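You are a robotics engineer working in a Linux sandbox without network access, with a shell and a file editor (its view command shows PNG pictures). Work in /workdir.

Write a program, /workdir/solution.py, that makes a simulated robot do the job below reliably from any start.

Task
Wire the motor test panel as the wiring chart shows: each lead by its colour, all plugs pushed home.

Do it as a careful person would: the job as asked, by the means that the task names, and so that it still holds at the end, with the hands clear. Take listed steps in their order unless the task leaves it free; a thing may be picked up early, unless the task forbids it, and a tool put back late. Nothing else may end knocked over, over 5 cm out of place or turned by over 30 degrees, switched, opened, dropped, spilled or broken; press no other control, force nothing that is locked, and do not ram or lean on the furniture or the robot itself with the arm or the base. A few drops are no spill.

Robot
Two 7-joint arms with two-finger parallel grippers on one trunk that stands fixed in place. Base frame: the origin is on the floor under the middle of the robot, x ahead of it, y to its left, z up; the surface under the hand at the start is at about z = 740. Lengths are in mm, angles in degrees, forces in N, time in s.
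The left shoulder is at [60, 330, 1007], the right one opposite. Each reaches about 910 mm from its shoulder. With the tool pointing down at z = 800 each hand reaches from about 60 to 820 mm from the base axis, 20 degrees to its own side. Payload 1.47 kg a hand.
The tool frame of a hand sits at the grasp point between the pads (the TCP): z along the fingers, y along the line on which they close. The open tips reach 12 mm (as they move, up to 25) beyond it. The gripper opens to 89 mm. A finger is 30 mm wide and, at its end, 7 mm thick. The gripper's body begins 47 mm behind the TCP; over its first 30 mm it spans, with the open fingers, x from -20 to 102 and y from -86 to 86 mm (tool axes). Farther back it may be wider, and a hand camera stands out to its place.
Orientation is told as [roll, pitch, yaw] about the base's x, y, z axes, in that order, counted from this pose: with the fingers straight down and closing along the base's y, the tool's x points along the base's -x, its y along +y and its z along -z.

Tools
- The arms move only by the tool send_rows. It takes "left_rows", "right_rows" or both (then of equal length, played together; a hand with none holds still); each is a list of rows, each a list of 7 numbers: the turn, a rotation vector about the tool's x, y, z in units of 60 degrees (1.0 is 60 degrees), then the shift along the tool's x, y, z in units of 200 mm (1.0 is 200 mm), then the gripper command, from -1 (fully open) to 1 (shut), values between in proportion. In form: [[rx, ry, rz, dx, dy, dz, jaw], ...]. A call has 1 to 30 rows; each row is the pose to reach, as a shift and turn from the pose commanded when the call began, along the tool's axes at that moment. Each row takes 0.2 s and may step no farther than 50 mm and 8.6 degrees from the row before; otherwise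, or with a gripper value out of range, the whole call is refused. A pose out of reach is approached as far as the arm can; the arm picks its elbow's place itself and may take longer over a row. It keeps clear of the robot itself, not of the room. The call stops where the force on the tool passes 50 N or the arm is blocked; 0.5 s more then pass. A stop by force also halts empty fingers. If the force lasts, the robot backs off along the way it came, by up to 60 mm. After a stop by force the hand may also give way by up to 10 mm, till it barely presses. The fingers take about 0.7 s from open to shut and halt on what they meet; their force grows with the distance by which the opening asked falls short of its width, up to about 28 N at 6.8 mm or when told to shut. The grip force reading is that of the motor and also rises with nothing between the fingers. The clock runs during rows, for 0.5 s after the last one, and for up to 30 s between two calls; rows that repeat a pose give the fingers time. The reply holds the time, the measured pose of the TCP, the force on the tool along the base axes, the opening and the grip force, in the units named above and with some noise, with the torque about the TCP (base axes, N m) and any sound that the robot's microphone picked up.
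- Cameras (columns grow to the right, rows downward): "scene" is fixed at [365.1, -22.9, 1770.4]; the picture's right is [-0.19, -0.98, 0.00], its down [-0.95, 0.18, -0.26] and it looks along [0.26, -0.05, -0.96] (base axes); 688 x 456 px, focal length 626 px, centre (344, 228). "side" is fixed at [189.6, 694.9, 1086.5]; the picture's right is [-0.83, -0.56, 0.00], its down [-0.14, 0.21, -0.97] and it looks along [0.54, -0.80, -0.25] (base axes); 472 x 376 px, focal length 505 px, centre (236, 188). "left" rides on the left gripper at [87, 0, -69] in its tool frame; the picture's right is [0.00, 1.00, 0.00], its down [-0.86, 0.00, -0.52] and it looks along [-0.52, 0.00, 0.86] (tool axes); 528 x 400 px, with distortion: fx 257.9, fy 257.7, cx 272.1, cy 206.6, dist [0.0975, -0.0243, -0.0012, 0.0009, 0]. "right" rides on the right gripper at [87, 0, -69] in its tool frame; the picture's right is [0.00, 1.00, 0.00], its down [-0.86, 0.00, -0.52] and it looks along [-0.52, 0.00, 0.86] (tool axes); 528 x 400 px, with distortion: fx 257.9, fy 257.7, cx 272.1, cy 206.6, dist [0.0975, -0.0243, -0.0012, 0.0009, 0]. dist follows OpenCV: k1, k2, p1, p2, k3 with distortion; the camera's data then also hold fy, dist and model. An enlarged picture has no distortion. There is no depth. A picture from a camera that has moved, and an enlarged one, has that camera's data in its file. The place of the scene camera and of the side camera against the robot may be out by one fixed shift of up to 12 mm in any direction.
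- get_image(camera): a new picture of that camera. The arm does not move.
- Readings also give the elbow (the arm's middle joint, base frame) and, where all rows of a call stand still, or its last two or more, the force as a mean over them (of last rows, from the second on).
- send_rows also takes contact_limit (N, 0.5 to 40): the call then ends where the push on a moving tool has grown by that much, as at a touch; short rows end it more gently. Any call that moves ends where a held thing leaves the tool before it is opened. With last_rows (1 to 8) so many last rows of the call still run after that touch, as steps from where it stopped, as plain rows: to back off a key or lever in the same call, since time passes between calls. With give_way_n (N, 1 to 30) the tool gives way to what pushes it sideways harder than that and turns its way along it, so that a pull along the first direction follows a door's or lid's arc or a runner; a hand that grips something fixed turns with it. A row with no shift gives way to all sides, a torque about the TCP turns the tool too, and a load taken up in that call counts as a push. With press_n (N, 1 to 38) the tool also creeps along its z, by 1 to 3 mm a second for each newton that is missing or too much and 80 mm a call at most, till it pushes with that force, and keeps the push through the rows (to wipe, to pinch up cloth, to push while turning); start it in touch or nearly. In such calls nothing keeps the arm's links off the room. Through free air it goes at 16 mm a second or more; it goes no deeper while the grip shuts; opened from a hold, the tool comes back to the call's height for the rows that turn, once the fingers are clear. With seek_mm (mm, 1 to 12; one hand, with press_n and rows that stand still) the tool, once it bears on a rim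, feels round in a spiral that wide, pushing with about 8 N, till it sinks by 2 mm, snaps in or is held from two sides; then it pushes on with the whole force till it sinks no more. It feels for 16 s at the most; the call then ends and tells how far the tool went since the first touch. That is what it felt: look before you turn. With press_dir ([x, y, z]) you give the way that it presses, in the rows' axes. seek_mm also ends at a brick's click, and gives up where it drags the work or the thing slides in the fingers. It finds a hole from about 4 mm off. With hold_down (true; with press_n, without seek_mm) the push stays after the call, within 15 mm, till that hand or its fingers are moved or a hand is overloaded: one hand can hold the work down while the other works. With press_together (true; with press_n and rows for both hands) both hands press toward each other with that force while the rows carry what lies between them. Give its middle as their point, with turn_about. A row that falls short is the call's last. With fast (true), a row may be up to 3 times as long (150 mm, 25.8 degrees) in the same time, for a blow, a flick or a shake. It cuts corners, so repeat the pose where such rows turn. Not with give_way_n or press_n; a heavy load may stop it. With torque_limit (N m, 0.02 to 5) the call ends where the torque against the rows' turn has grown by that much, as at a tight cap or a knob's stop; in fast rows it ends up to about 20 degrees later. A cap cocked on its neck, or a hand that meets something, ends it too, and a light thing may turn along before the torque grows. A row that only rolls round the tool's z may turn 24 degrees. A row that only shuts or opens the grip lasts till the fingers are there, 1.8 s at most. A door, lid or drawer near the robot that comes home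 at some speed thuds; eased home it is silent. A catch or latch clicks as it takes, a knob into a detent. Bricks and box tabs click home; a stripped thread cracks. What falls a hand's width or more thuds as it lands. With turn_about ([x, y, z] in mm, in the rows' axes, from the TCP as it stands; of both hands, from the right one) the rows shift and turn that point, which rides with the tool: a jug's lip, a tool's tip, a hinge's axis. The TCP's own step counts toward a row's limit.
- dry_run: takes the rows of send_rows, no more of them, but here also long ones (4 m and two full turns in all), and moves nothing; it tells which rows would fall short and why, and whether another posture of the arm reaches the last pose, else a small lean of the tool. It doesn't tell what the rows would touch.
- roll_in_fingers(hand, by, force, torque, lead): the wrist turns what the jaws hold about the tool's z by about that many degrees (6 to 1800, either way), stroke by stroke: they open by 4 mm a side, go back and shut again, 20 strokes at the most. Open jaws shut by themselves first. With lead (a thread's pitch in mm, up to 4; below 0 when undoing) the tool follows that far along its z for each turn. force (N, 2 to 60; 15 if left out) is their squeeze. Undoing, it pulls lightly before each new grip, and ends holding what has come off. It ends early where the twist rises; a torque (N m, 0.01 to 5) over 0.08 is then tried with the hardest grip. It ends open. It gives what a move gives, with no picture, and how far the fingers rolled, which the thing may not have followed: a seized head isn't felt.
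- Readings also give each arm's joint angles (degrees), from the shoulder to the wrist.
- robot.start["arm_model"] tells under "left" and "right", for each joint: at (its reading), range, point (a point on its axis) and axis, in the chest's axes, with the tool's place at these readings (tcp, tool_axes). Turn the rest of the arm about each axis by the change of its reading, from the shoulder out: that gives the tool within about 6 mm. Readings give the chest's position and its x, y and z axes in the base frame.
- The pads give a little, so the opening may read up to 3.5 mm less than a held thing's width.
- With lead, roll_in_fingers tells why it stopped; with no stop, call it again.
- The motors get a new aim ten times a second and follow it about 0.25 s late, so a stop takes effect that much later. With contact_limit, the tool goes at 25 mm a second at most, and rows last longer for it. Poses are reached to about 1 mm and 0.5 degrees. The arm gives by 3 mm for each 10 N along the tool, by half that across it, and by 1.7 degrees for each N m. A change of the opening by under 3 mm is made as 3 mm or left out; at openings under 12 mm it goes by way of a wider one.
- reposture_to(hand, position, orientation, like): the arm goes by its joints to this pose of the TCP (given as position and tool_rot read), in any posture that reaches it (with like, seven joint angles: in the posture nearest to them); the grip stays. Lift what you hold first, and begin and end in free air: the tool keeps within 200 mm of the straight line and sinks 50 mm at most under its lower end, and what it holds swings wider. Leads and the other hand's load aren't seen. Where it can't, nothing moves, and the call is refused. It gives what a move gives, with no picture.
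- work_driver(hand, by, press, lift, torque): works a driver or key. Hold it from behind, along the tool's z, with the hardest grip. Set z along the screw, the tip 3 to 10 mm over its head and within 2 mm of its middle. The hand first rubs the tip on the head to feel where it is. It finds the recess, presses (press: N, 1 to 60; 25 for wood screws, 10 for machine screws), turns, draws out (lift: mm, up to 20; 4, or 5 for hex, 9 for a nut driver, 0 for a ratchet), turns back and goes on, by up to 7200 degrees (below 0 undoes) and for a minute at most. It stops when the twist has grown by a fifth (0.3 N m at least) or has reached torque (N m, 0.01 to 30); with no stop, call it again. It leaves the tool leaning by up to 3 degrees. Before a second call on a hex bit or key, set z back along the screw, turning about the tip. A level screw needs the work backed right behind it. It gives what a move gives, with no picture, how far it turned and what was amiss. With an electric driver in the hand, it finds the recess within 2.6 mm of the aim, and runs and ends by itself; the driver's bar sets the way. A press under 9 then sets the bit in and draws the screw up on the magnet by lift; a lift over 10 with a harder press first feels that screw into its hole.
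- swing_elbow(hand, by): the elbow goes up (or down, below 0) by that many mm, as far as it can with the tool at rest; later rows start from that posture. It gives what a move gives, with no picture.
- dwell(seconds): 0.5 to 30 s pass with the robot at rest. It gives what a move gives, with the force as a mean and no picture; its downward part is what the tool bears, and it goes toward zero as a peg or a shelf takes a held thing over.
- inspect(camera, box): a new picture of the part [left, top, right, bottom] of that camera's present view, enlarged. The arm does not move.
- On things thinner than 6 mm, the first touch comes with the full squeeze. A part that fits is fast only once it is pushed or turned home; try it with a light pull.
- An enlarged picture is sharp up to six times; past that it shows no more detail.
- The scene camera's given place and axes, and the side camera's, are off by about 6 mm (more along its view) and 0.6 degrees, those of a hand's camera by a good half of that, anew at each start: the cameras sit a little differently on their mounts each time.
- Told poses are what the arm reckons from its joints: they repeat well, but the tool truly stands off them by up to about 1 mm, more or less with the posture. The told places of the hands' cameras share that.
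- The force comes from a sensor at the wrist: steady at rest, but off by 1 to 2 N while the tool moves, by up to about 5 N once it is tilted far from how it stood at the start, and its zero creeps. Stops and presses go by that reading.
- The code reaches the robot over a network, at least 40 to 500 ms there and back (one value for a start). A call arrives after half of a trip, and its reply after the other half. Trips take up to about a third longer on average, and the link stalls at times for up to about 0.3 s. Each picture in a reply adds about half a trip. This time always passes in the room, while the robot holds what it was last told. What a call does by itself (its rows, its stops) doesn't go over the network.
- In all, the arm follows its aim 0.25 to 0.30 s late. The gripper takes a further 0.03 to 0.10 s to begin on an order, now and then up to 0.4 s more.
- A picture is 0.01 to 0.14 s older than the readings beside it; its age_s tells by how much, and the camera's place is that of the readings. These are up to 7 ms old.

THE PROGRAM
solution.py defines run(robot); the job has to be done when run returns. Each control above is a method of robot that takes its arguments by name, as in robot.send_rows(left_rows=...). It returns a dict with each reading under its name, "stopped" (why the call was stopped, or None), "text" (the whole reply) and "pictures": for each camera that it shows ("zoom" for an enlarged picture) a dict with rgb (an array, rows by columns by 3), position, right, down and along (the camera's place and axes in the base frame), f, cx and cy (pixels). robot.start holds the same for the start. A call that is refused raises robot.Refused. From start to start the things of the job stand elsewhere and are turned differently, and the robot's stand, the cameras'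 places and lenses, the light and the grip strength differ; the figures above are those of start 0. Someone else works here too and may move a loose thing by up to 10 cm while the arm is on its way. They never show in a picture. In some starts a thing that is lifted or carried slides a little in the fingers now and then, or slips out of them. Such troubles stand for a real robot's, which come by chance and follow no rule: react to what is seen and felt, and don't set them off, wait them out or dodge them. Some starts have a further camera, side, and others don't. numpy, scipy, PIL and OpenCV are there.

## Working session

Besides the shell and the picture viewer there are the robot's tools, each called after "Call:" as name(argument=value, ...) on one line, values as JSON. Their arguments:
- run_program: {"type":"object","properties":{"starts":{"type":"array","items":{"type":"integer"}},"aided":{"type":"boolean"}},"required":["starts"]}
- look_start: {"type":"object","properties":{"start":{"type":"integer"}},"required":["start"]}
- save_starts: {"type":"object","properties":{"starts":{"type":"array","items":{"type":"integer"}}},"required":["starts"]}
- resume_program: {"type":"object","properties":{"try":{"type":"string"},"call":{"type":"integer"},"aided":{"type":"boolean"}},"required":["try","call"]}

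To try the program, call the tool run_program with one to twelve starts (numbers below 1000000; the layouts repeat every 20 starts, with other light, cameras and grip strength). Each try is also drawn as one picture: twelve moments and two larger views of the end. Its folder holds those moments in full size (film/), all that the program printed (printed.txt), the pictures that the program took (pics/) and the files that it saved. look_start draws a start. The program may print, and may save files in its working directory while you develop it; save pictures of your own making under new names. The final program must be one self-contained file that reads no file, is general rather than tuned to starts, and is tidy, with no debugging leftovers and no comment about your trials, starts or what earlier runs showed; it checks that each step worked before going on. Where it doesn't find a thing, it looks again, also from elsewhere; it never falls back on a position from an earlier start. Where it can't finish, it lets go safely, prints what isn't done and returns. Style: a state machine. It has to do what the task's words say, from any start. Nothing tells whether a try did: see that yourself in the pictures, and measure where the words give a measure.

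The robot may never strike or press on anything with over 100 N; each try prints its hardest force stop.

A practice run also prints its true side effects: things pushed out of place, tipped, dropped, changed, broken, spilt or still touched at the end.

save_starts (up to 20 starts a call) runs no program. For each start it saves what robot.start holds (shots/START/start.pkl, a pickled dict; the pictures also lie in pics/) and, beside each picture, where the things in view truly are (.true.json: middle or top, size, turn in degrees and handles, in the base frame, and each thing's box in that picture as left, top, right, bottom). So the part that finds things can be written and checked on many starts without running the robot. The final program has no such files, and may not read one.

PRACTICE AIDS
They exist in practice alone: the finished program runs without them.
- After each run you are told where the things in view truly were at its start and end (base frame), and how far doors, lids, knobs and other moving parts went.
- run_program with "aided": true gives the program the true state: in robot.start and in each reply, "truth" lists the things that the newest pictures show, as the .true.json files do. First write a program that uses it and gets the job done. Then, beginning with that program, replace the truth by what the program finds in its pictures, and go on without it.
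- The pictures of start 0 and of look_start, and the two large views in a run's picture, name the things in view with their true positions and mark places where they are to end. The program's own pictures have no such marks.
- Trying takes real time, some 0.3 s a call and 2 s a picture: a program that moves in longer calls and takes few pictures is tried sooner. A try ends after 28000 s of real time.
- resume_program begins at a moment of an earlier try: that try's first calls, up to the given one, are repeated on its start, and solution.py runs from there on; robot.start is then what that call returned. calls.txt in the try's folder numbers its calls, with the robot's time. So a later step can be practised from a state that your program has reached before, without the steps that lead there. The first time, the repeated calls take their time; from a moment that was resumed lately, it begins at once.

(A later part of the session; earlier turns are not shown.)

```bash
cd /workdir && cat src/a_head.py src/b_motion.py
```

```text
"""Wire the motor test panel as its chart shows.

A state machine.  The hand cameras find the panel and the plugs.  A lying plug is taken with
a leaning hand, so that it stands upright once the hand has swung over; a plug that can't be
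taken like that is first laid out on the free bench.  Each plug is then felt into its socket
and pushed till it snaps home.  Lengths are in mm, forces in N, angles in degrees (joint
angles in radians).
"""
from dataclasses import dataclass, field
from enum import Enum, auto

import cv2
import numpy as np
from scipy.optimize import least_squares
from scipy.spatial.transform import Rotation

# The chart: each lead's two sockets.
WIRING = {
    "red": ("SUPPLY OUT", "FUSE IN"),
    "blue": ("METER IN", "LAMP OUT"),
    "black": ("SUPPLY IN", "MOTOR OUT"),
    "yellow": ("LAMP IN", "FUSE OUT"),
    "green": ("METER OUT", "MOTOR IN"),
}

# The panel, in its own frame: x to the back, y to the left, z = 0 on top of the sockets.
MODULES = {"LAMP": (71.5, 94.0), "SUPPLY": (71.5, 0.0), "METER": (71.5, -94.0),
           "MOTOR": (-28.5, 50.0), "FUSE": (-28.5, -50.0)}
SOCKETS = {f"{name} {pole}": np.array([x - 21.5, y + dy, 0.0])
           for name, (x, y) in MODULES.items() for pole, dy in (("IN", 21.0), ("OUT", -21.0))}
MODULE_HALF, COLLAR_R, COLLAR_H = 42.0, 7.0, 3.0
BOARD_X, BOARD_Y, BOARD_TOP, BENCH_TOP = (-86.0, 126.0), 148.0, -33.0, -45.0
KNOBS = {"LAMP": (12.0, 24.0), "MOTOR": (4.0, 14.0), "FUSE": (10.0, 11.0)}  # radius, top

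# The part of the bench that the arms keep to, in the panel's frame.
FRONT_EDGE, RIGHT_WALL, LEFT_CLUTTER = -340.0, -560.0, 410.0

# A lead; stations along a plug are counted from the tip of its pin.
PIN_END, MIDDLE, BODY_END, PLUG_END = 15.5, 29.5, 43.5, 53.5
PIN_R, BODY_R, CORD_R, CORD_LENGTH = 2.0, 6.0, 2.0, 350.0

# The hand, in the tool frame.
PAD_HALF, PAD_TIP, FULL_GAP = 16.0, 24.7, 88.8
CAMERA_AT = np.array([87.0, 0.0, -69.0])
CAMERA_TILT = 31.0

UP = np.array([0.0, 0.0, 1.0])
HAND_DOWN = np.diag([-1.0, 1.0, -1.0])


def unit(v):
    return v / np.linalg.norm(v, axis=-1, keepdims=True)


def level(heading):
    """The level unit vector with this heading."""
    a = np.radians(heading)
    return np.stack([np.cos(a), np.sin(a), np.zeros_like(a)], -1)


def heading_of(v):
    return float(np.degrees(np.arctan2(v[1], v[0])))


def wrap(angle):
    return (angle + 180.0) % 360.0 - 180.0


def tool_axes(heading, tilt):
    """Tool axes with the camera's side to this heading and the fingers tilted that way."""
    heading, tilt = np.broadcast_arrays(np.asarray(heading, float), np.radians(tilt))
    out, sin, cos = level(heading), np.sin(tilt)[..., None], np.cos(tilt)[..., None]
    x, z = out * cos + UP * sin, out * sin - UP * cos
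    return np.stack([x, np.cross(z, x), z], -1)


def turn(vector):
    """The rotation matrix of a rotation vector in degrees."""
    return Rotation.from_rotvec(vector, degrees=True).as_matrix()


def floats(values):
    return [float(v) for v in values]


class Panel:
    """Where the panel stands."""

    def __init__(self, x, y, z, yaw):
        self.pose = np.array([x, y, z, yaw], float)
        self.origin, self.axes = self.pose[:3], turn([0, 0, yaw])
        self.bench = z + BENCH_TOP

    def to_base(self, points):
        return np.asarray(points, float) @ self.axes.T + self.origin

    def to_own(self, points):
        return (points - self.origin) @ self.axes

    def socket(self, name):
        return self.to_base(SOCKETS[name])

    def top_at(self, point):
        """The height of the surface under a point, in the panel's frame."""
        x, y, _ = self.to_own(point)
        if any(max(abs(x - mx), abs(y - my)) < MODULE_HALF for mx, my in MODULES.values()):
            return -COLLAR_H
        return BOARD_TOP if BOARD_X[0] < x < BOARD_X[1] and abs(y) < BOARD_Y else BENCH_TOP


# ---------------------------------------------------------------- arms and obstacles

class Chain:
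    """The kinematics of one arm, for many postures at once."""

    def __init__(self, start, side):
        model = start["arm_model"][side]
        chest, origin = np.array(start["chest axes"]).T, np.array(start["chest position"])
        self.zero = np.radians(model["at"])
        self.low, self.high = np.radians(model["range"]).T
        self.points = np.array(model["point"]) @ chest.T + origin
        self.axes = unit(np.array(model["axis"]) @ chest.T)
        self.tcp = chest @ model["tcp"] + origin
        self.tool = Rotation.from_matrix(chest @ np.array(model["tool_axes"]).T).as_matrix()
        self.skew = np.array([np.cross(np.eye(3), axis) for axis in self.axes])

    def forward(self, q):
        """TCP, tool axes, joint places and joint axes of the postures q."""
        change = np.atleast_2d(q) - self.zero
        n = len(change)
        R, shift = np.tile(np.eye(3), (n, 1, 1)), np.zeros((n, 3))
        places, axes = np.empty((n, 7, 3)), np.empty((n, 7, 3))
        for j, K in enumerate(self.skew):
            places[:, j], axes[:, j] = R @ self.points[j] + shift, R @ self.axes[j]
            angle = change[:, j, None, None]
            R = R @ (np.eye(3) + np.sin(angle) * K + (1 - np.cos(angle)) * (K @ K))
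            shift = places[:, j] - R @ self.points[j]
        return R @ self.tcp + shift, R @ self.tool, places, axes

    def solve(self, p, R, q, rounds=40, ease=0.0):
        """Postures near q for the poses p, R, and which of them get there.

        With ease, the spare joint motion lifts the elbow and leaves the joints' ends."""
        q = np.array(np.atleast_2d(q), float)
        low, high = self.low + 0.1, self.high - 0.1
        for k in range(rounds + 1):
            tcp, tool, places, axes = self.forward(q)
            miss = np.hstack([(p - tcp) / 300,
                              Rotation.from_matrix(R @ tool.transpose(0, 2, 1)).as_rotvec()])
            if k == rounds:
                return q, np.linalg.norm(miss, axis=1) < 3e-3
            J = np.concatenate([np.cross(axes, tcp[:, None] - places) / 300, axes], 2)
            wish = np.zeros_like(q)
            if ease and k < rounds - 2:
                wish = np.maximum(0, low + 0.6 - q) - np.maximum(0, q - high + 0.6)
                lift = np.cross(axes[:, :3], places[:, 3:4] - places[:, :3])[:, :, 2] / 300
                sag = np.clip((places[:, 0, 2] + 200 - places[:, 3, 2]) / 300, 0, 1)
                wish[:, :3] += lift * sag[:, None]
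                wish *= ease
            rest = miss - np.einsum("nji,nj->ni", J, wish)
            gain = np.linalg.solve(J.transpose(0, 2, 1) @ J + 5e-4 * np.eye(6), rest[..., None])
            step = wish + (J @ gain)[..., 0]
            step *= np.minimum(1, 0.4 / (np.abs(step).max(1) + 1e-9))[:, None]
            q = np.clip(q + step, low, high)

    def strain(self, q):
        """How awkward postures are: joints near their ends, a low elbow, a stretched arm."""
        q = np.atleast_2d(q)
        places = self.forward(q)[2]
        room = np.degrees(np.minimum(q - self.low, self.high - q))
        reach = np.linalg.norm(places[:, 5] - places[:, 0], axis=1)
        return ((np.maximum(0, 28 - room) / 12) ** 2).sum(1) \
            + (np.maximum(0, places[:, 0, 2] + 140 - places[:, 3, 2]) / 90) ** 2 \
            + (np.maximum(0, reach - 620) / 15) ** 2

    def balls(self, places):
        """Balls that cover the arm between shoulder and wrist."""
        shoulder, elbow, wrist = places[:, 0:1], places[:, 3:4], places[:, 5:6]
        upper = shoulder + np.array([0.65, 1.0])[:, None] * (elbow - shoulder)
        fore = elbow + np.array([0.25, 0.5, 0.75, 1.0])[:, None] * (wrist - elbow)
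        return np.concatenate([upper, fore], 1), np.array([75.0, 70, 75, 75, 65, 58])


def finger_balls(gap):
    """Small balls along the rims of the finger tips: x, y, z and radius in the tool frame."""
    tip = PAD_TIP - 13.0 * (gap / FULL_GAP) ** 3
    rim = [(x, tip - 3.5) for x in (-12.5, -6, 0, 6, 12.5)]
    rim += [(x, tip - back) for x in (-12.5, 12.5) for back in (11, 20, 32)]
    balls = [(x, s * (gap / 2 + 3.5), z, 3.5) for x, z in rim for s in (-1, 1)]
    balls += [(0, s * (gap / 2 + 6.5), tip - back, 7.5) for back in (21, 34) for s in (-1, 1)]
    return np.array(balls)


def body_balls(gap):
    """Balls that cover the gripper's body, its linkage, its camera and the flange."""
    paired = [(0, gap / 2 + 14, -26, 15), (0, 47 + gap / 3, -58, 13), (0, 26, -70, 29),
              (0, 22, -105, 34), (0, 14, -140, 40), (-45, 9, -96, 17), (-45, 9, -117, 17)]
    single = [(93, 0, -86, 20), (70, 0, -105, 8), (50, 0, -118, 8),
              (0, 0, -180, 41), (0, 0, -220, 41), (0, 0, -255, 43)]
    return np.array([(x, s * y, z, r) for x, y, z, r in paired for s in (-1, 1)] + single, float)


def box_distance(points, boxes):
    """The distance from points to the nearest of some boxes (low corner, high corner)."""
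    best = np.full(points.shape[:-1], np.inf)
    for low, high in boxes:
        out = np.maximum(np.asarray(low) - points, points - np.asarray(high))
        inside = np.minimum(out.max(-1), 0)
        best = np.minimum(best, np.sqrt((np.maximum(out, 0) ** 2).sum(-1)) + inside)
    return best


class Room:
    """What the arms have to keep clear of."""

    def __init__(self, panel, filled=()):
        self.panel, self.filled = panel, list(filled)
        h = MODULE_HALF
        self.low = [((BOARD_X[0], -BOARD_Y, -99), (BOARD_X[1], BOARD_Y, BOARD_TOP))]
        self.low += [((x - h, y - h, -99), (x + h, y + h, -COLLAR_H)) for x, y in MODULES.values()]
        for name, (r, top) in KNOBS.items():
            x, y = MODULES[name]
            self.low.append(((x + 23 - r, y - r, -9), (x + 23 + r, y + r, top)))
        self.cords = []
        for name in self.filled:
            at = SOCKETS[name]
            self.low.append((at - [7, 7, 5], at + [7, 7, PLUG_END - PIN_END + 6]))
            self.cords.append((at - [35, 35, 0], at + [35, 35, 80]))
        self.tall = [((-2000, -2000, -999), (2000, RIGHT_WALL, 2000)),
                     ((-150, LEFT_CLUTTER, -99), (40, 2000, BENCH_TOP + 45)),
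                     ((-200, LEFT_CLUTTER + 140, -99), (40, 2000, BENCH_TOP + 260)),
                     ((40, LEFT_CLUTTER + 20, -99), (2000, 2000, BENCH_TOP + 340))]

    def distance(self, points):
        """From points in the base frame to everything solid but the bench top."""
        own = self.panel.to_own(points)
        x, y, z = own[..., 0], own[..., 1], own[..., 2] - BENCH_TOP
        chart = np.maximum.reduce([0.906 * (BOARD_X[1] - x) + 0.423 * z, z - 290,
                                   -270 - y, y - 370])
        best = np.minimum(chart, box_distance(own, self.tall))
        near = (z < 190) & (np.abs(x) < 230) & (np.abs(y) < 260)
        best[near] = np.minimum(best[near], box_distance(own[near], self.low))
        return best

    def ball_room(self, p, R, balls, bench=True):
        """The least clearance of balls that ride with tools at the poses p, R."""
        points = p[:, None] + balls[:, :3] @ R.transpose(0, 2, 1)
        gaps = self.distance(points)
        if bench:
            gaps = np.minimum(gaps, points[..., 2] - self.panel.bench)
        return (gaps - balls[:, 3]).min(1)

    def among_cords(self, p, R, balls):
        """How deep such balls reach in among the cords that arch over the plugs."""
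        if not self.cords:
            return np.zeros(len(p))
        points = self.panel.to_own(p[:, None] + balls[:, :3] @ R.transpose(0, 2, 1))
        return np.maximum(0, balls[:, 3] - box_distance(points, self.cords)).max(1)


class Arm:
    """One arm of the robot: its readings, its moves and the planning of its postures."""

    def __init__(self, link, side):
        self.link, self.side = link, side
        self.sign = 1 if side == "left" else -1
        self.chain = Chain(link.last, side)
        self.random = np.random.default_rng(1)
        self.jaw, self.other = -1.0, None
        self.mount = np.zeros(6)  # how the camera sits off its told place: shift, turn

    # Readings

    def read(self, name):
        return np.array(self.link.last[f"{self.side}_{name}"], float)

    @property
    def pose(self):
        rot = Rotation.from_euler("xyz", self.read("tool_rot"), degrees=True).as_matrix()
        return self.read("position"), rot @ HAND_DOWN

    @property
    def joints(self):
        return np.radians(self.read("joint angles"))

    @property
    def gap(self):
        return float(self.read("finger_gap"))

    @property
    def force(self):
        steady = f"{self.side}_mean force" in self.link.last
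        return self.read("mean force" if steady else "ft_force")

    # Moves

    def shift(self, by, spin=(0, 0, 0), step=25.0, rest=2, **options):
        """Move the commanded pose by a shift and a turn (base axes); True if not stopped."""
        R = self.pose[1]
        by, spin = R.T @ np.asarray(by, float), R.T @ np.asarray(spin, float)
        n = int(np.ceil(max(np.linalg.norm(by) / step, np.linalg.norm(spin) / 6, 1)))
        n = min(n, 30 - rest)
        rows = [floats([*spin * k / n / 60, *by * k / n / 200, self.jaw]) for k in range(1, n + 1)]
        reply = self.link.call("send_rows", **{f"{self.side}_rows": rows + rows[-1:] * rest},
                               **options)
        return not reply["stopped"]

    def move(self, p, R=None, **options):
        """Go straight to a pose; True if not stopped."""
        here, axes = self.pose
        spin = np.zeros(3) if R is None else \
            Rotation.from_matrix(R @ axes.T).as_rotvec(degrees=True)
        return self.shift(p - here, spin, **options)

    def trace(self, places, axes, **options):
        """Go through some poses in one call; True if not stopped."""
        here, start = self.pose
        rows, p, R = [], here, start
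        for goal, goal_axes in zip(places, axes):
            spin = Rotation.from_matrix(goal_axes @ R.T).as_rotvec(degrees=True)
            n = int(np.ceil(max(np.linalg.norm(goal - p) / 40, np.linalg.norm(spin) / 8, 1)))
            for share in np.arange(1, n + 1) / n:
                turned = Rotation.from_matrix(start.T @ turn(spin * share) @ R)
                rows.append(floats([*turned.as_rotvec(degrees=True) / 60,
                                    *(p + (goal - p) * share - here) @ start / 200, self.jaw]))
            p, R = goal, goal_axes
        reply = self.link.call("send_rows", **{f"{self.side}_rows": rows[:30]}, **options)
        return not reply["stopped"]

    def set_gap(self, gap):
        self.jaw = float(np.clip(1 - 2 * gap / FULL_GAP, -1, 1))
        self.shift(np.zeros(3), rest=1)

    def repose(self, q, p=None, R=None):
        """Go by the joints to the posture q (to the pose p, R, if given)."""
        if p is None:
            p, R = (part[0] for part in self.chain.forward(q)[:2])
        angles = Rotation.from_matrix(R @ HAND_DOWN).as_euler("xyz", degrees=True)
        try:
            reply = self.link.call("reposture_to", hand=self.side, position=floats(p),
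                                   orientation=floats(angles), like=floats(np.degrees(q)))
        except self.link.robot.Refused:
            return False
        return not reply["stopped"] and np.linalg.norm(self.pose[0] - p) < 10

    # Planning

    def all_balls(self, q, gap):
        """Balls over the whole arm and hand in the postures q: their places and radii."""
        p, R, places, _ = self.chain.forward(q)
        hand = np.vstack([body_balls(gap), [(0, s * (gap / 2 + 6), 4, 24) for s in (-1, 1)]])
        links, radii = self.chain.balls(places)
        return (np.concatenate([links, p[:, None] + hand[:, :3] @ R.transpose(0, 2, 1)], 1),
                np.concatenate([radii, hand[:, 3]]))

    def arm_room(self, room, q, alone=False):
        """Clearance of the arm from the room, and of arm and hand from the rest of the robot.

        With alone, the other arm is taken to have made way."""
        points, radii = self.all_balls(q, 40.0)
        links = points[:, :6]
        gaps = np.minimum(room.distance(links), links[..., 2] - room.panel.bench) - radii[:6]
        solid, solid_radii = [], []
        if not alone:
            theirs, their_radii = self.other.all_balls(self.other.joints, self.other.gap)
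            solid, solid_radii = list(theirs[0, ::2]), list(their_radii[::2] + 15)
        for arm in (self, self.other):
            solid += [arm.chain.points[0] - [0, 0, down] for down in (0, 110, 220)]
            solid_radii += [75.0] * 3
        apart = np.linalg.norm(points[:, 2::2, None] - np.array(solid), axis=-1) \
            - radii[2::2, None] - np.array(solid_radii)
        return np.minimum(gaps.min(1), apart.min((1, 2)) - 15)

    def postures(self, room, p, R, seeds=40, alone=False):
        """Free postures for the poses p, R: which pose each is for, the posture, its cost."""
        p, R = np.reshape(p, (-1, 3)), np.reshape(R, (-1, 3, 3))
        which = np.repeat(np.arange(len(p)), seeds)
        q = self.random.uniform(self.chain.low, self.chain.high, (len(which), 7))
        near = np.arange(len(q)) % 3 == 0
        q[near] = self.joints + self.random.normal(0, 0.4, (near.sum(), 7))
        q[::seeds] = self.joints
        q, _ = self.chain.solve(p[which], R[which], q, 22)
        q, reached = self.chain.solve(p[which], R[which], q, 14, ease=0.3)
        which, q = which[reached], q[reached]
        if not len(q):
            return which, q, np.zeros(0)
        clear = self.arm_room(room, q, alone)
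        cost = self.chain.strain(q) + (np.maximum(0, 70 - clear) / 30) ** 2
        return which[clear > 20], q[clear > 20], cost[clear > 20]

    def way_costs(self, room, starts, ends):
        """The costs of going straight by the joints; infinite where that isn't free."""
        starts, ends = np.broadcast_arrays(np.atleast_2d(starts), np.atleast_2d(ends))
        n = int(np.clip(np.abs(ends - starts).max() / 0.12, 6, 30))
        q = starts[:, None] + np.linspace(0, 1, n)[:, None] * (ends - starts)[:, None]
        q = q.reshape(-1, 7)
        p, R = self.chain.forward(q)[:2]
        hand = np.vstack([body_balls(self.gap), finger_balls(self.gap)[::3]])
        clear = np.minimum(room.ball_room(p, R, hand), self.arm_room(room, q) + 20).reshape(-1, n)
        needed = np.minimum(40, np.minimum(clear[:, 0], clear[:, -1]) - 4)
        cords = room.among_cords(p, R, hand + [0, 0, 0, 25]).reshape(-1, n).max(1)
        cost = np.abs(ends - starts).max(1) * 0.6 + np.linalg.norm(ends - starts, axis=1) * 0.3
        return np.where(clear.min(1) >= needed, cost + cords / 8, np.inf)

    def route(self, room, goals, costs):
        """The best of some goal postures (its index) and the postures on the way there."""
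        here = self.joints
        order = np.argsort(costs + 0.6 * np.abs(goals - here).max(1))[:14]
        total = costs[order] + self.way_costs(room, here, goals[order])
        least = (costs[order] + 1.2 * np.abs(goals[order] - here).max(1)).min()
        if total.min() < least + 1.5:
            return order[total.argmin()], [goals[order[total.argmin()]]]
        best, answer = total.min(), (order[total.argmin()], [goals[order[total.argmin()]]])
        for k in order[:4]:
            share = self.random.uniform(0.15, 0.85, (60, 1))
            via = here + share * (goals[k] - here) + self.random.normal(0, 0.45, (60, 7))
            via = np.clip(via, self.chain.low + 0.15, self.chain.high - 0.15)
            via = via[self.chain.forward(via)[0][:, 2] > room.panel.bench + 180]
            via = via[self.arm_room(room, via) > 25][:20] if len(via) else via
            if len(via):
                cost = costs[k] + 0.5 + self.way_costs(room, here, via) \
                    + self.way_costs(room, via, goals[k])
                if cost.min() < best:
                    best, answer = cost.min(), (k, [via[cost.argmin()], goals[k]])
        return answer if np.isfinite(best) else (None, [])

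    def follow(self, way, p=None, R=None):
        """Go through postures, in pieces short enough to stay on the planned way."""
        for k, goal in enumerate(way):
            start = self.joints
            pieces = max(1, int(np.ceil(np.abs(goal - start).max() / 1.7)))
            for piece in range(1, pieces + 1):
                last = piece == pieces and k == len(way) - 1
                q = start + (goal - start) * piece / pieces
                if not (self.repose(q, p, R) if last else self.repose(q)):
                    return False
        return True

    def go(self, room, p, R, extra=0.0):
        """Take the empty hand to the best of some poses; False if none can be reached."""
        p, R = np.reshape(p, (-1, 3)), np.reshape(R, (-1, 3, 3))
        extra = np.broadcast_to(extra, len(p))
        hand = np.vstack([body_balls(self.gap), finger_balls(self.gap)])
        free = np.flatnonzero(room.ball_room(p, R, hand) > 25)
        for _ in range(3 if len(free) else 0):
            which, q, cost = self.postures(room, p[free], R[free], max(12, 120 // len(free)))
            if not len(q):
                return False
            k, way = self.route(room, q, cost + extra[free[which]])
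            if way and self.follow(way, p[free[which[k]]], R[free[which[k]]]):
                return True
        return False

    def park(self, room):
        """Stand high up on the own side, out of the other arm's way."""
        spot = self.chain.points[0] + [250, self.sign * 30, 50]
        if np.linalg.norm(self.pose[0] - spot) < 5:
            return True
        headings = self.sign * np.array([0.0, 45, 90, 135, -45, -90])
        return self.go(room, np.tile(spot, (6, 1)), tool_axes(headings, 0))

    def look_at(self, room, target, distance, headings=range(0, 360, 30), slants=(0,)):
        """Aim the camera at a point from that far; slant is the view's angle to the vertical."""
        options = np.array([(h, s) for s in slants for h in headings], float)
        R = tool_axes(options[:, 0], CAMERA_TILT - options[:, 1])
        along = R @ [-np.sin(np.radians(CAMERA_TILT)), 0, np.cos(np.radians(CAMERA_TILT))]
        p = target - along * distance - R @ CAMERA_AT
        return self.go(room, p, R, np.abs(options[:, 1] - slants[0]) / 12)


class Link:
    """The calls to the robot, and its latest readings."""

    def __init__(self, robot):
        self.robot, self.last, self.heard = robot, robot.start, ""

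    def call(self, name, **arguments):
        self.last = getattr(self.robot, name)(**arguments)
        self.heard += "".join(line for line in self.last["text"].splitlines()
                              if line.startswith("heard"))
        return self.last
```

```bash
cd /workdir && cat src/c_view.py src/d_panel.py src/e_survey.py src/f_plugs.py
```

```text
# ---------------------------------------------------------------- cameras

class View:
    """A picture with its camera's place."""

    def __init__(self, picture, mount=None):
        self.rgb = picture.get("rgb")
        self.told_place = np.array(picture["position"], float)
        self.told_axes = np.column_stack([picture[k] for k in ("right", "down", "along")])
        self.focal = np.array([picture["f"], picture.get("fy", picture["f"])])
        self.centre = np.array([picture["cx"], picture["cy"]]) - 0.5
        self.radial = picture["dist"][:2] if "dist" in picture else (0.0, 0.0)
        self.remount(np.zeros(6) if mount is None else mount)

    def remount(self, mount):
        self.place = self.told_place + self.told_axes @ mount[:3]
        self.axes = self.told_axes @ turn(mount[3:])

    def project(self, points):
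        own = (np.asarray(points, float) - self.place) @ self.axes
        flat = own[..., :2] / np.maximum(own[..., 2:], 1.0)
        r2 = np.minimum((flat ** 2).sum(-1, keepdims=True), 2.5)
        return flat * (1 + self.radial[0] * r2 + self.radial[1] * r2 ** 2) * self.focal + self.centre

    def sees(self, points, border=0):
        uv = self.project(points)
        return ((uv >= border) & (uv <= np.array(self.rgb.shape[1::-1]) - 1 - border)).all(-1)

    def sample(self, image, points):
        """An image of this view at some points (an array of rows by columns by 3)."""
        uv = np.clip(self.project(points), -9, 9999).astype(np.float32)
        return cv2.remap(image, uv[..., 0], uv[..., 1], cv2.INTER_LINEAR)


def plane_grid(centre, half, step):
    """Level points about a centre; the rows go along x and the columns along y."""
    xs, ys = (np.arange(-h, h + step / 2, step) for h in np.broadcast_to(half, 2))
    return centre + np.stack(np.broadcast_arrays(xs[:, None], ys[None], 0.0), -1)


class Eye:
    """The camera on a hand."""

    def __init__(self, arm):
        self.arm, self.link = arm, arm.link
        picture = self.link.robot.get_image(camera=arm.side)["pictures"][arm.side]
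        self.size = np.array(picture["rgb"].shape[1::-1], float)
        self.lens = View(picture)
        p, R = arm.pose
        self.offset, self.attitude = R.T @ (self.lens.told_place - p), R.T @ self.lens.told_axes

    def crop(self, low, high):
        box = [int(round(v)) for v in (*low, *high)]
        reply = self.link.robot.inspect(camera=self.arm.side, box=box)
        view = View(reply["pictures"]["zoom"], self.arm.mount)
        view.side = self.arm.side
        return view

    def shoot(self, points, zoom=6.0):
        """An enlarged picture that holds these points."""
        p, R = self.arm.pose
        self.lens.told_place, self.lens.told_axes = p + R @ self.offset, R @ self.attitude
        self.lens.remount(self.arm.mount)
        uv = np.clip(self.lens.project(np.reshape(points, (-1, 3))), 0, self.size)
        half = self.size * np.clip((np.ptp(uv, axis=0) / self.size).max(), 1 / zoom, 1) / 2
        middle = np.clip((uv.min(0) + uv.max(0)) / 2, half, self.size - half)
        return self.crop(middle - half, middle + half)

    def overview(self):
        """The whole view at twice the sharpness, pieced together from its quarters."""
        quarter, size = self.size * 0.54, (2 * self.size).astype(int)
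        focal, centre = 2.08 * self.lens.focal[0], 2 * self.lens.centre
        canvas = np.zeros((size[1], size[0], 3), np.uint8)
        for corner in ((0, 0), (1, 0), (0, 1), (1, 1)):
            low = (self.size - quarter) * corner
            view = self.crop(low, low + quarter)
            scale = focal / view.focal[0]
            warp = np.column_stack([np.eye(2) * scale, centre - scale * view.centre])
            cv2.warpAffine(view.rgb, warp, canvas.shape[1::-1], canvas,
                           borderMode=cv2.BORDER_TRANSPARENT)
        view.rgb, view.focal, view.centre = canvas, np.full(2, focal), centre
        return view


def panel_pattern(step, yaw):
    """Two kernels that answer to the panel's white faces and to its red collars."""
    own = plane_grid(np.zeros(3), (160, 180), step) @ turn([0, 0, yaw])
    edge = np.min([np.abs(own[..., :2] - at).max(-1) for at in MODULES.values()], 0)
    red = np.min([np.linalg.norm(own - at, axis=-1)
                  for name, at in SOCKETS.items() if name.endswith("OUT")], 0)

    def kernel(inside, around):
        return (inside / inside.sum() - around / around.sum()).astype(np.float32)

    return (kernel(edge < MODULE_HALF - 3, (edge > MODULE_HALF) & (edge < MODULE_HALF + 9)),
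            kernel(red < COLLAR_R, (red > COLLAR_R + 3) & (red < COLLAR_R + 9)))


def find_panel(views, bench=740.0):
    """Roughly where the panel stands, from the best of some views, and how well it matched."""
    step, z = 3.0, bench - BENCH_TOP
    grid = plane_grid(np.array([570.0, 0.0, z - COLLAR_H]), (390, 540), step)
    maps = []
    for view in views:
        rgb = view.sample(cv2.GaussianBlur(view.rgb, (0, 0), 0.7), grid).astype(np.float32) + 8
        white = np.minimum(rgb.min(-1) / np.percentile(view.rgb.min(-1), 98), 1)
        red = np.clip(np.log(rgb[..., 0] / rgb[..., 1:].max(-1)) / 0.5 - 0.3, 0, 1)
        maps.append((white.astype(np.float32), red))
    best, pose = 0.0, None
    for yaw in np.arange(-30.0, 31.0, 3.0):
        kernels = panel_pattern(step, yaw)
        for pair in maps:
            faces, collars = (np.maximum(cv2.filter2D(m, -1, k, borderType=cv2.BORDER_CONSTANT), 0)
                              for m, k in zip(pair, kernels))
            score = np.sqrt(faces * collars)
            at = np.unravel_index(score.argmax(), score.shape)
            if score[at] > best:
                best, pose = float(score[at]), (*grid[at][:2], z, yaw)
    return (Panel(*pose) if pose else None), best


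def collar_outline(view, green, at):
    """The middle of the collar near a point, from its outline on the white face, or None."""
    rays = level(np.arange(0.0, 360.0, 12.0))
    slant = (at - view.place)[:2] / (view.place[2] - at[2])
    radius = COLLAR_R + np.abs(rays[:, :2] @ slant) * COLLAR_H / 2
    across = np.linspace(-2.4, 2.4, 25)
    basis = np.column_stack([rays[:, :2], np.ones(len(rays))])
    for _ in range(4):
        points = at + rays[:, None] * (radius[:, None] + across)[..., None]
        if not view.sees(points, 1).all():
            return None
        shade = view.sample(green, points)
        dark, light = np.median(shade[:, :3]), np.median(shade[:, -3:])
        if light < 1.35 * dark + 10:
            return None
        inside = np.clip(((light + dark) / 2 - shade) / (0.4 * (light - dark)) + 0.5, 0, 1)
        edge = inside.mean(1) * 5.0 - 2.5
        good = np.abs(edge - np.median(edge)) < 2.5
        for limit in (0.8, 0.45):
            fit = np.linalg.lstsq(basis[good], edge[good], rcond=None)[0]
            good = np.abs(edge - basis @ fit) < limit
            if good.sum() < 8:
                return None
        at = at + [fit[0], fit[1], 0]
    return at if good.mean() > 0.8 and abs(fit[2]) < 1.0 else None


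def find_collars(view, panel, names, reach):
    """The pixels of those sockets' collars that a view shows within reach of their places."""
    step = 1.0
    middles = {name: panel.socket(name) - UP * COLLAR_H / 2 for name in names}
    middles = {name: at for name, at in middles.items() if view.sees(at)}
    green = view.rgb[..., 1].astype(np.float32)
    r = np.linalg.norm(plane_grid(np.zeros(3), 11, step), axis=-1)
    disc, ring = (r > 3) & (r < COLLAR_R - 0.5), (r > COLLAR_R + 1) & (r < 11)
    kernel = (ring / ring.sum() - disc / disc.sum()).astype(np.float32)
    answers = {}
    for name, at in middles.items():
        patch = np.log(view.sample(green, plane_grid(at, reach + 11, step)) + 15)
        answers[name] = np.clip(cv2.filter2D(patch, -1, kernel)[11:-11, 11:-11], 0, 1.2)
    if not answers:
        return {}
    shifts = plane_grid(np.zeros(3), reach, step)
    common = shifts.reshape(-1, 3)[sum(answers.values()).argmax()]
    near = np.linalg.norm(shifts - common, axis=-1) < 6
    found = {}
    for name, answer in answers.items():
        at = collar_outline(view, green, middles[name] + shifts[near][answer[near].argmax()])
        if at is not None:
            found[name] = view.project(at)
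    return found


def adjust(panel, sightings):
    """Fit the panel's pose and the hand cameras' mounts to the collars seen in many views.

    Gives the panel, the mounts and the typical misfit in mm."""
    sides = ("left", "right")
    spread = np.concatenate([[30, 30, 10, 5], np.tile([3, 3, 3, 0.4, 0.4, 0.4], 2)])
    first = np.concatenate([panel.pose, np.zeros(12)])

    def misfits(x):
        guess, errors = Panel(*x[:4]), []
        for view, found in sightings:
            view.remount(x[4:].reshape(2, 6)[sides.index(view.side)])
            at = np.array([guess.socket(name) for name in found]) - UP * COLLAR_H / 2
            scale = np.linalg.norm(at - view.place, axis=1, keepdims=True) / view.focal
            errors.append(((view.project(at) - list(found.values())) * scale).ravel())
        return np.concatenate(errors)

    x = least_squares(lambda x: np.concatenate([misfits(x) / 0.7, (x - first) / spread]),
                      first, loss="soft_l1", f_scale=2.0, x_scale=spread).x
    return Panel(*x[:4]), dict(zip(sides, x[4:].reshape(2, 6))), np.median(np.abs(misfits(x)))


def sight_socket(view, panel, name, empty):
    """Where a socket is as this view has it, from the empty sockets' collars; and how many."""
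    found = find_collars(view, panel, empty, 7)
    socket, spread = panel.socket(name), np.array([1.5, 1.5, 1.2, 0.3, 0.3, 0.3])
    if not found:
        return socket, 0
    arms = np.array([panel.socket(other) for other in found]) - UP * COLLAR_H / 2 - socket
    scale = np.linalg.norm(socket + arms - view.place, axis=1, keepdims=True) / view.focal

    def misfits(x):
        seen = view.project(socket + x[:3] + arms @ turn(x[3:]).T) - list(found.values())
        return np.concatenate([(seen * scale).ravel() / 0.12, x / spread])

    x = least_squares(misfits, np.zeros(6), loss="soft_l1", f_scale=1.5, x_scale=spread).x
    return socket + x[:3], len(found)


# ---------------------------------------------------------------- finding plugs

@dataclass
class Plug:
    """Where a plug is: the tip of its pin, and the way that the pin points."""
    colour: str
    tip: np.ndarray
    axis: np.ndarray
    score: float = 0.0
    views: list = field(default_factory=list)

    def at(self, station):
        return self.tip - np.multiply.outer(station, self.axis)

    @property
    def middle(self):
        return self.at(MIDDLE)

    def surround(self, margin):
        """Points all round the plug, for framing a picture."""
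        return (self.at([0, PLUG_END])[:, None] + margin * np.vstack([np.eye(3), -np.eye(3)]))


def ramp(x, low, high):
    return np.clip((x - low) / (high - low), 0, 1)


def likeness(rgb, colour):
    """How much each pixel looks like a lead's colour, or like brass."""
    light = np.log(rgb.astype(np.float32) + 8)
    u, v = light[..., 0] - light[..., 1], light[..., 2] - light[..., 1]
    if colour == "red":
        return ramp(u + 0.3 * v, 0.2, 0.6)
    if colour == "green":
        return ramp(np.minimum(-u, -v), 0.1, 0.4)
    if colour == "blue":
        return ramp((v - u) / 2, 0.12, 0.34)
    golden = ramp(np.abs(u - 0.12), 0.45, 0.25)
    if colour == "yellow":
        return ramp(-v, 0.35, 0.85) * golden
    if colour == "brass":
        return ramp(-v, 0.1, 0.65) * golden * (1 - 0.6 * ramp(-v, 0.85, 1.1))
    grey = ramp(np.hypot(u, v), 0.4, 0.2)
    lightness = light.max(-1)
    return (5.6 - grey * lightness - (1 - grey) * np.maximum(lightness, 4.9)) / 0.55


def plug_match(body, brass, spots, headings, step):
    """How well level plugs with their middles at some pixels of two plan views fit them."""
    ahead = level(headings)[None, :, None, :2] / step
    left = level(headings + 90)[None, :, None, :2] / step

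    def read(image, station, side):
        at = spots[:, None, None] + (MIDDLE - station.reshape(-1, 1)) * ahead \
            + side.reshape(-1, 1) * left
        at = at.reshape(len(spots), -1, 2).astype(np.float32)
        values = cv2.remap(image, at[..., 1], at[..., 0], cv2.INTER_LINEAR,
                           borderMode=cv2.BORDER_REPLICATE)
        return values.reshape(len(spots), len(headings), -1)

    def mean(image, stations, sides):
        return read(image, *np.meshgrid(stations, sides)).mean(-1)

    def beside(image, stations, side):
        one, other = mean(image, stations, [side]), mean(image, stations, [-side])
        return 0.7 * np.maximum(one, other) + 0.3 * np.minimum(one, other)

    along, pin_along, arc = [18, 24, 30, 35, 41], [2.5, 6, 9, 12.5], np.linspace(-1.6, 1.6, 9)
    inside = np.minimum(mean(body, along[:3], [-4, 0, 4]), mean(body, along[2:], [-4, 0, 4]))
    pin = mean(brass, pin_along, [0])
    marks = [inside - beside(body, along, 10), inside - beside(body, [9, 12], 5),
             mean(body, [46, 49, 52], [-1.5, 1.5]) - beside(body, [49, 53], 7.5),
             pin - beside(brass, pin_along[:3], 4.5),
             pin - 0.85 * read(brass, -6 * np.cos(arc), 6 * np.sin(arc)).max(-1)]
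    return np.prod(np.clip(marks, 0, 0.9), axis=0) ** 0.2


def spot_plugs(view, colour, height, count=5):
    """The likeliest places of level plugs of a colour at that height in a view."""
    step = 1.25
    reach = (view.place[2] - height) / -view.axes[2, 2]
    grid = plane_grid(view.place + view.axes[:, 2] * reach, 420, step)
    seen = view.sees(grid)
    body, brass = (view.sample(likeness(view.rgb, name), grid) for name in (colour, "brass"))
    thick = cv2.erode(cv2.GaussianBlur(body, (0, 0), 1), np.ones((3, 3)))
    thick -= cv2.morphologyEx(thick, cv2.MORPH_OPEN, np.ones((17, 17)))
    thin = cv2.morphologyEx(brass, cv2.MORPH_TOPHAT, np.ones((7, 7)))
    promise = np.clip(thick, 0, 0.6) * np.clip(cv2.dilate(thin, np.ones((37, 37))), 0, 0.4) * seen
    promise[::2, ::2] = promise[1::2, 1::2] = 0
    spots = np.column_stack(np.unravel_index(np.argsort(-promise, axis=None)[:2500], seen.shape))
    headings = np.arange(0.0, 360.0, 6.0)
    match = plug_match(body, brass, spots, headings, step)
    places, best, plugs = grid[tuple(spots.T)], match.max(1), []
    while len(plugs) < count and best.max() > 0.15:
        k = best.argmax()
        axis = level(headings[match[k].argmax()])
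        plugs.append(Plug(colour, places[k] + axis * MIDDLE, axis, float(best[k]), [view]))
        best[np.linalg.norm(places - places[k], axis=1) < 11] = 0
    return plugs


def plug_outline():
    """Points of a plug's outline: station, offset, bulge, outward normal (two), part, weight."""
    rows = []
    for side in (-1, 1):
        rows += [(s, side * PIN_R, 0, 0, side, 0, 1.0) for s in np.linspace(2.5, 10.5, 5)]
        rows += [(s, side * 6.2, 0, 0, side, 1, 0.7) for s in np.linspace(17.5, 41.5, 7)]
        rows += [(s, side * (4.4 - 0.14 * (s - BODY_END)), 0, 0, side, 3, 0.4) for s in (49, 52)]
        rows += [(PIN_END, side * y, np.sqrt(6.2 ** 2 - y * y), 1, 0, 2, 1.3) for y in (3, 4, 5)]
        rows += [(BODY_END, side * y, -np.sqrt(6.2 ** 2 - y * y), -1, 0, 3, 1.0)
                 for y in (4.9, 5.4)]
        rows += [(0, side * y, np.sqrt(1.2 ** 2 - y * y), 1, 0, 0, 1.6) for y in (0.2, 0.7)]
    outline = np.array(rows, float)
    outline[:, :2] += outline[:, 3:5] * [0.45, -0.25]  # blur eats into the edges
    return outline


OUTLINE = plug_outline()


def outline_points(view, tips, axes):
    """For many poses of a plug: its outline as a view shows it, and the outward normals."""
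    station, offset, bulge, forward, sideways = OUTLINE[:, :5].T[..., None]
    core = tips[:, None] - station * axes[:, None]
    sight = unit(view.place - core)
    facing = (sight * axes[:, None]).sum(-1, keepdims=True)
    ahead = unit(axes[:, None] - facing * sight)
    across = np.cross(ahead, sight)
    return (core + offset * across + bulge * np.abs(facing) * ahead,
            forward * ahead + sideways * across)


def fit_plug(guess, views, shifts, turns, rounds=11):
    """The pose near a guess whose outline best matches some views.

    shifts and turns are the uncertainties of the guess: vectors in mm and in degrees."""
    shifts, turns = np.reshape(shifts, (-1, 3)), np.radians(np.reshape(turns, (-1, 3)))
    part, weight = OUTLINE[:, 5], OUTLINE[:, 6] / OUTLINE[:, 6].sum()
    images = [cv2.GaussianBlur(np.dstack([likeness(view.rgb, "brass"),
                                          likeness(view.rgb, guess.colour),
                                          np.sqrt(view.rgb.mean(-1, dtype=np.float32)) / 2.5]),
                               (0, 0), 0.9) for view in views]

    def poses(x):
        axes = unit(guess.axis + np.cross(x[:, len(shifts):] @ turns, guess.axis))
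        return guess.at(24.0) + x[:, :len(shifts)] @ shifts + 24 * axes, axes

    def contrasts(x, bands):
        total = 0.0
        for view, image in zip(views, images):
            points, normals = outline_points(view, *poses(x))
            for band in bands:
                inward = np.where(part == 0, min(band, 1.3), band)[:, None]
                step = view.sample(image, points - inward * normals) \
                    - view.sample(image, points + band * normals)
                colour = np.clip(np.where(part == 0, step[..., 0], step[..., 1]), -0.2, 1)
                total = total + np.tanh(1.3 * colour + 0.4 * np.abs(step[..., 2]) * (band < 0.6))
        return total / len(views) / len(bands)

    random, size = np.random.default_rng(0), len(shifts) + len(turns)
    mean, spread = np.zeros(size), np.eye(size)
    for k in range(rounds):
        band = 2.2 * (0.2 / 2.2) ** (k / (rounds - 1))
        x = random.multivariate_normal(mean, spread, 900 if k == 0 else 260)
        score = contrasts(x, (band, 2 * band) if k > 2 else (band,)) @ weight \
            - 0.004 * (x ** 2).sum(1)
        elite = x[np.argsort(-score)[:26]]
        spread = 0.75 * np.cov(elite.T) * 1.3 + 0.25 * spread * (k > 0)
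        mean = elite.mean(0)
    match = contrasts(mean[None], (1.0,))[0]
    pin, body = match[part == 0].mean(), match[(part == 1) | (part == 2)].mean()
    tip, axis = poses(mean[None])
    return Plug(guess.colour, tip[0], axis[0], float(np.sqrt(max(pin, 0) * max(body, 0))), views)


def fit_lying(guess, views, slack=2.5, lean=3.0, rise=1.5):
    """Fit a plug that lies about where guessed, free to be higher or lower in the first view."""
    sight = unit(guess.middle - views[0].place)
    return fit_plug(guess, views, [[slack, 0, 0], [0, slack, 0], sight * rise / -sight[2]],
                    [UP * 6, unit(np.cross(guess.axis, UP)) * lean])


def rest_on_panel(plug, panel):
    """A plug spotted at the bench's level, moved along the line of sight onto what bears it."""
    eye = plug.views[0].place
    for top in (-COLLAR_H, BOARD_TOP):
        middle = eye + (plug.middle - eye) * (panel.origin[2] + top + BODY_R - eye[2]) \
            / (plug.middle[2] - eye[2])
        if panel.top_at(middle) >= top:
            return Plug(plug.colour, middle + MIDDLE * plug.axis, plug.axis, plug.score, plug.views)
    return plug


def leads_over(view, panel, colour):
    """How many mm² of each other lead lie across a lead on the bench, hiding its cord."""
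    reach = (view.place[2] - panel.bench) / -view.axes[2, 2]
    grid = plane_grid(view.place + view.axes[:, 2] * reach + UP * 4, 340, 1.0)
    own, seen = panel.to_own(grid), view.sees(grid, 2)
    bench = seen & ((own[..., 0] < BOARD_X[0] - 3) | (np.abs(own[..., 1]) > BOARD_Y + 3))
    likes = np.array([view.sample(likeness(view.rgb, name), grid) for name in WIRING])
    black = list(WIRING).index("black")
    likes[black] = 0.6 * ramp(likes[black] - np.median(likes[black][bench]), 0.5, 1.1)
    masks = {name: cv2.morphologyEx(np.uint8(bench & (likes.argmax(0) == k) & (likes[k] > 0.5)),
                                    cv2.MORPH_OPEN, np.ones((3, 3)))
             for k, name in enumerate(WIRING)}
    own_mask, bridged = np.uint8(bench & (likes[list(WIRING).index(colour)] > 0.5)), 0
    for way in level(np.arange(0.0, 180.0, 15.0))[:, :2]:
        short, long = (cv2.line(np.zeros((2 * n + 1, 2 * n + 1), np.uint8),
                                *(np.int32(np.round(n + s * n * way)).tolist() for s in (-1, 1)), 1)
                       for n in (5, 13))
        along = cv2.morphologyEx(own_mask, cv2.MORPH_OPEN, short)
        bridged |= cv2.morphologyEx(along, cv2.MORPH_CLOSE, long)
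    return {name: int((mask & bridged & (1 - own_mask)).sum())
            for name, mask in masks.items() if name != colour}


def clutter_map(views):
    """A function that tells how much lies on the bench at some points, from 0 to 1."""
    images = []
    for view in views:
        light = np.log(cv2.GaussianBlur(view.rgb, (0, 0), 1.2).astype(np.float32) + 8)
        bench = np.log(cv2.medianBlur(view.rgb, 41).astype(np.float32) + 8)
        tint = np.ptp(light - np.median(light[::9, ::9], axis=(0, 1)), axis=-1)
        marks = np.maximum(ramp(tint, 0.15, 0.3), ramp(np.abs(light - bench).max(-1), 0.15, 0.3))
        images.append(cv2.dilate(marks, np.ones((17, 17))))

    def clutter(points):
        seen = [np.where(view.sees(points, 12), view.sample(image, points), np.nan)
                for view, image in zip(views, images)]
        return np.nan_to_num(np.fmin.reduce(seen), nan=0.3)

    return clutter
```

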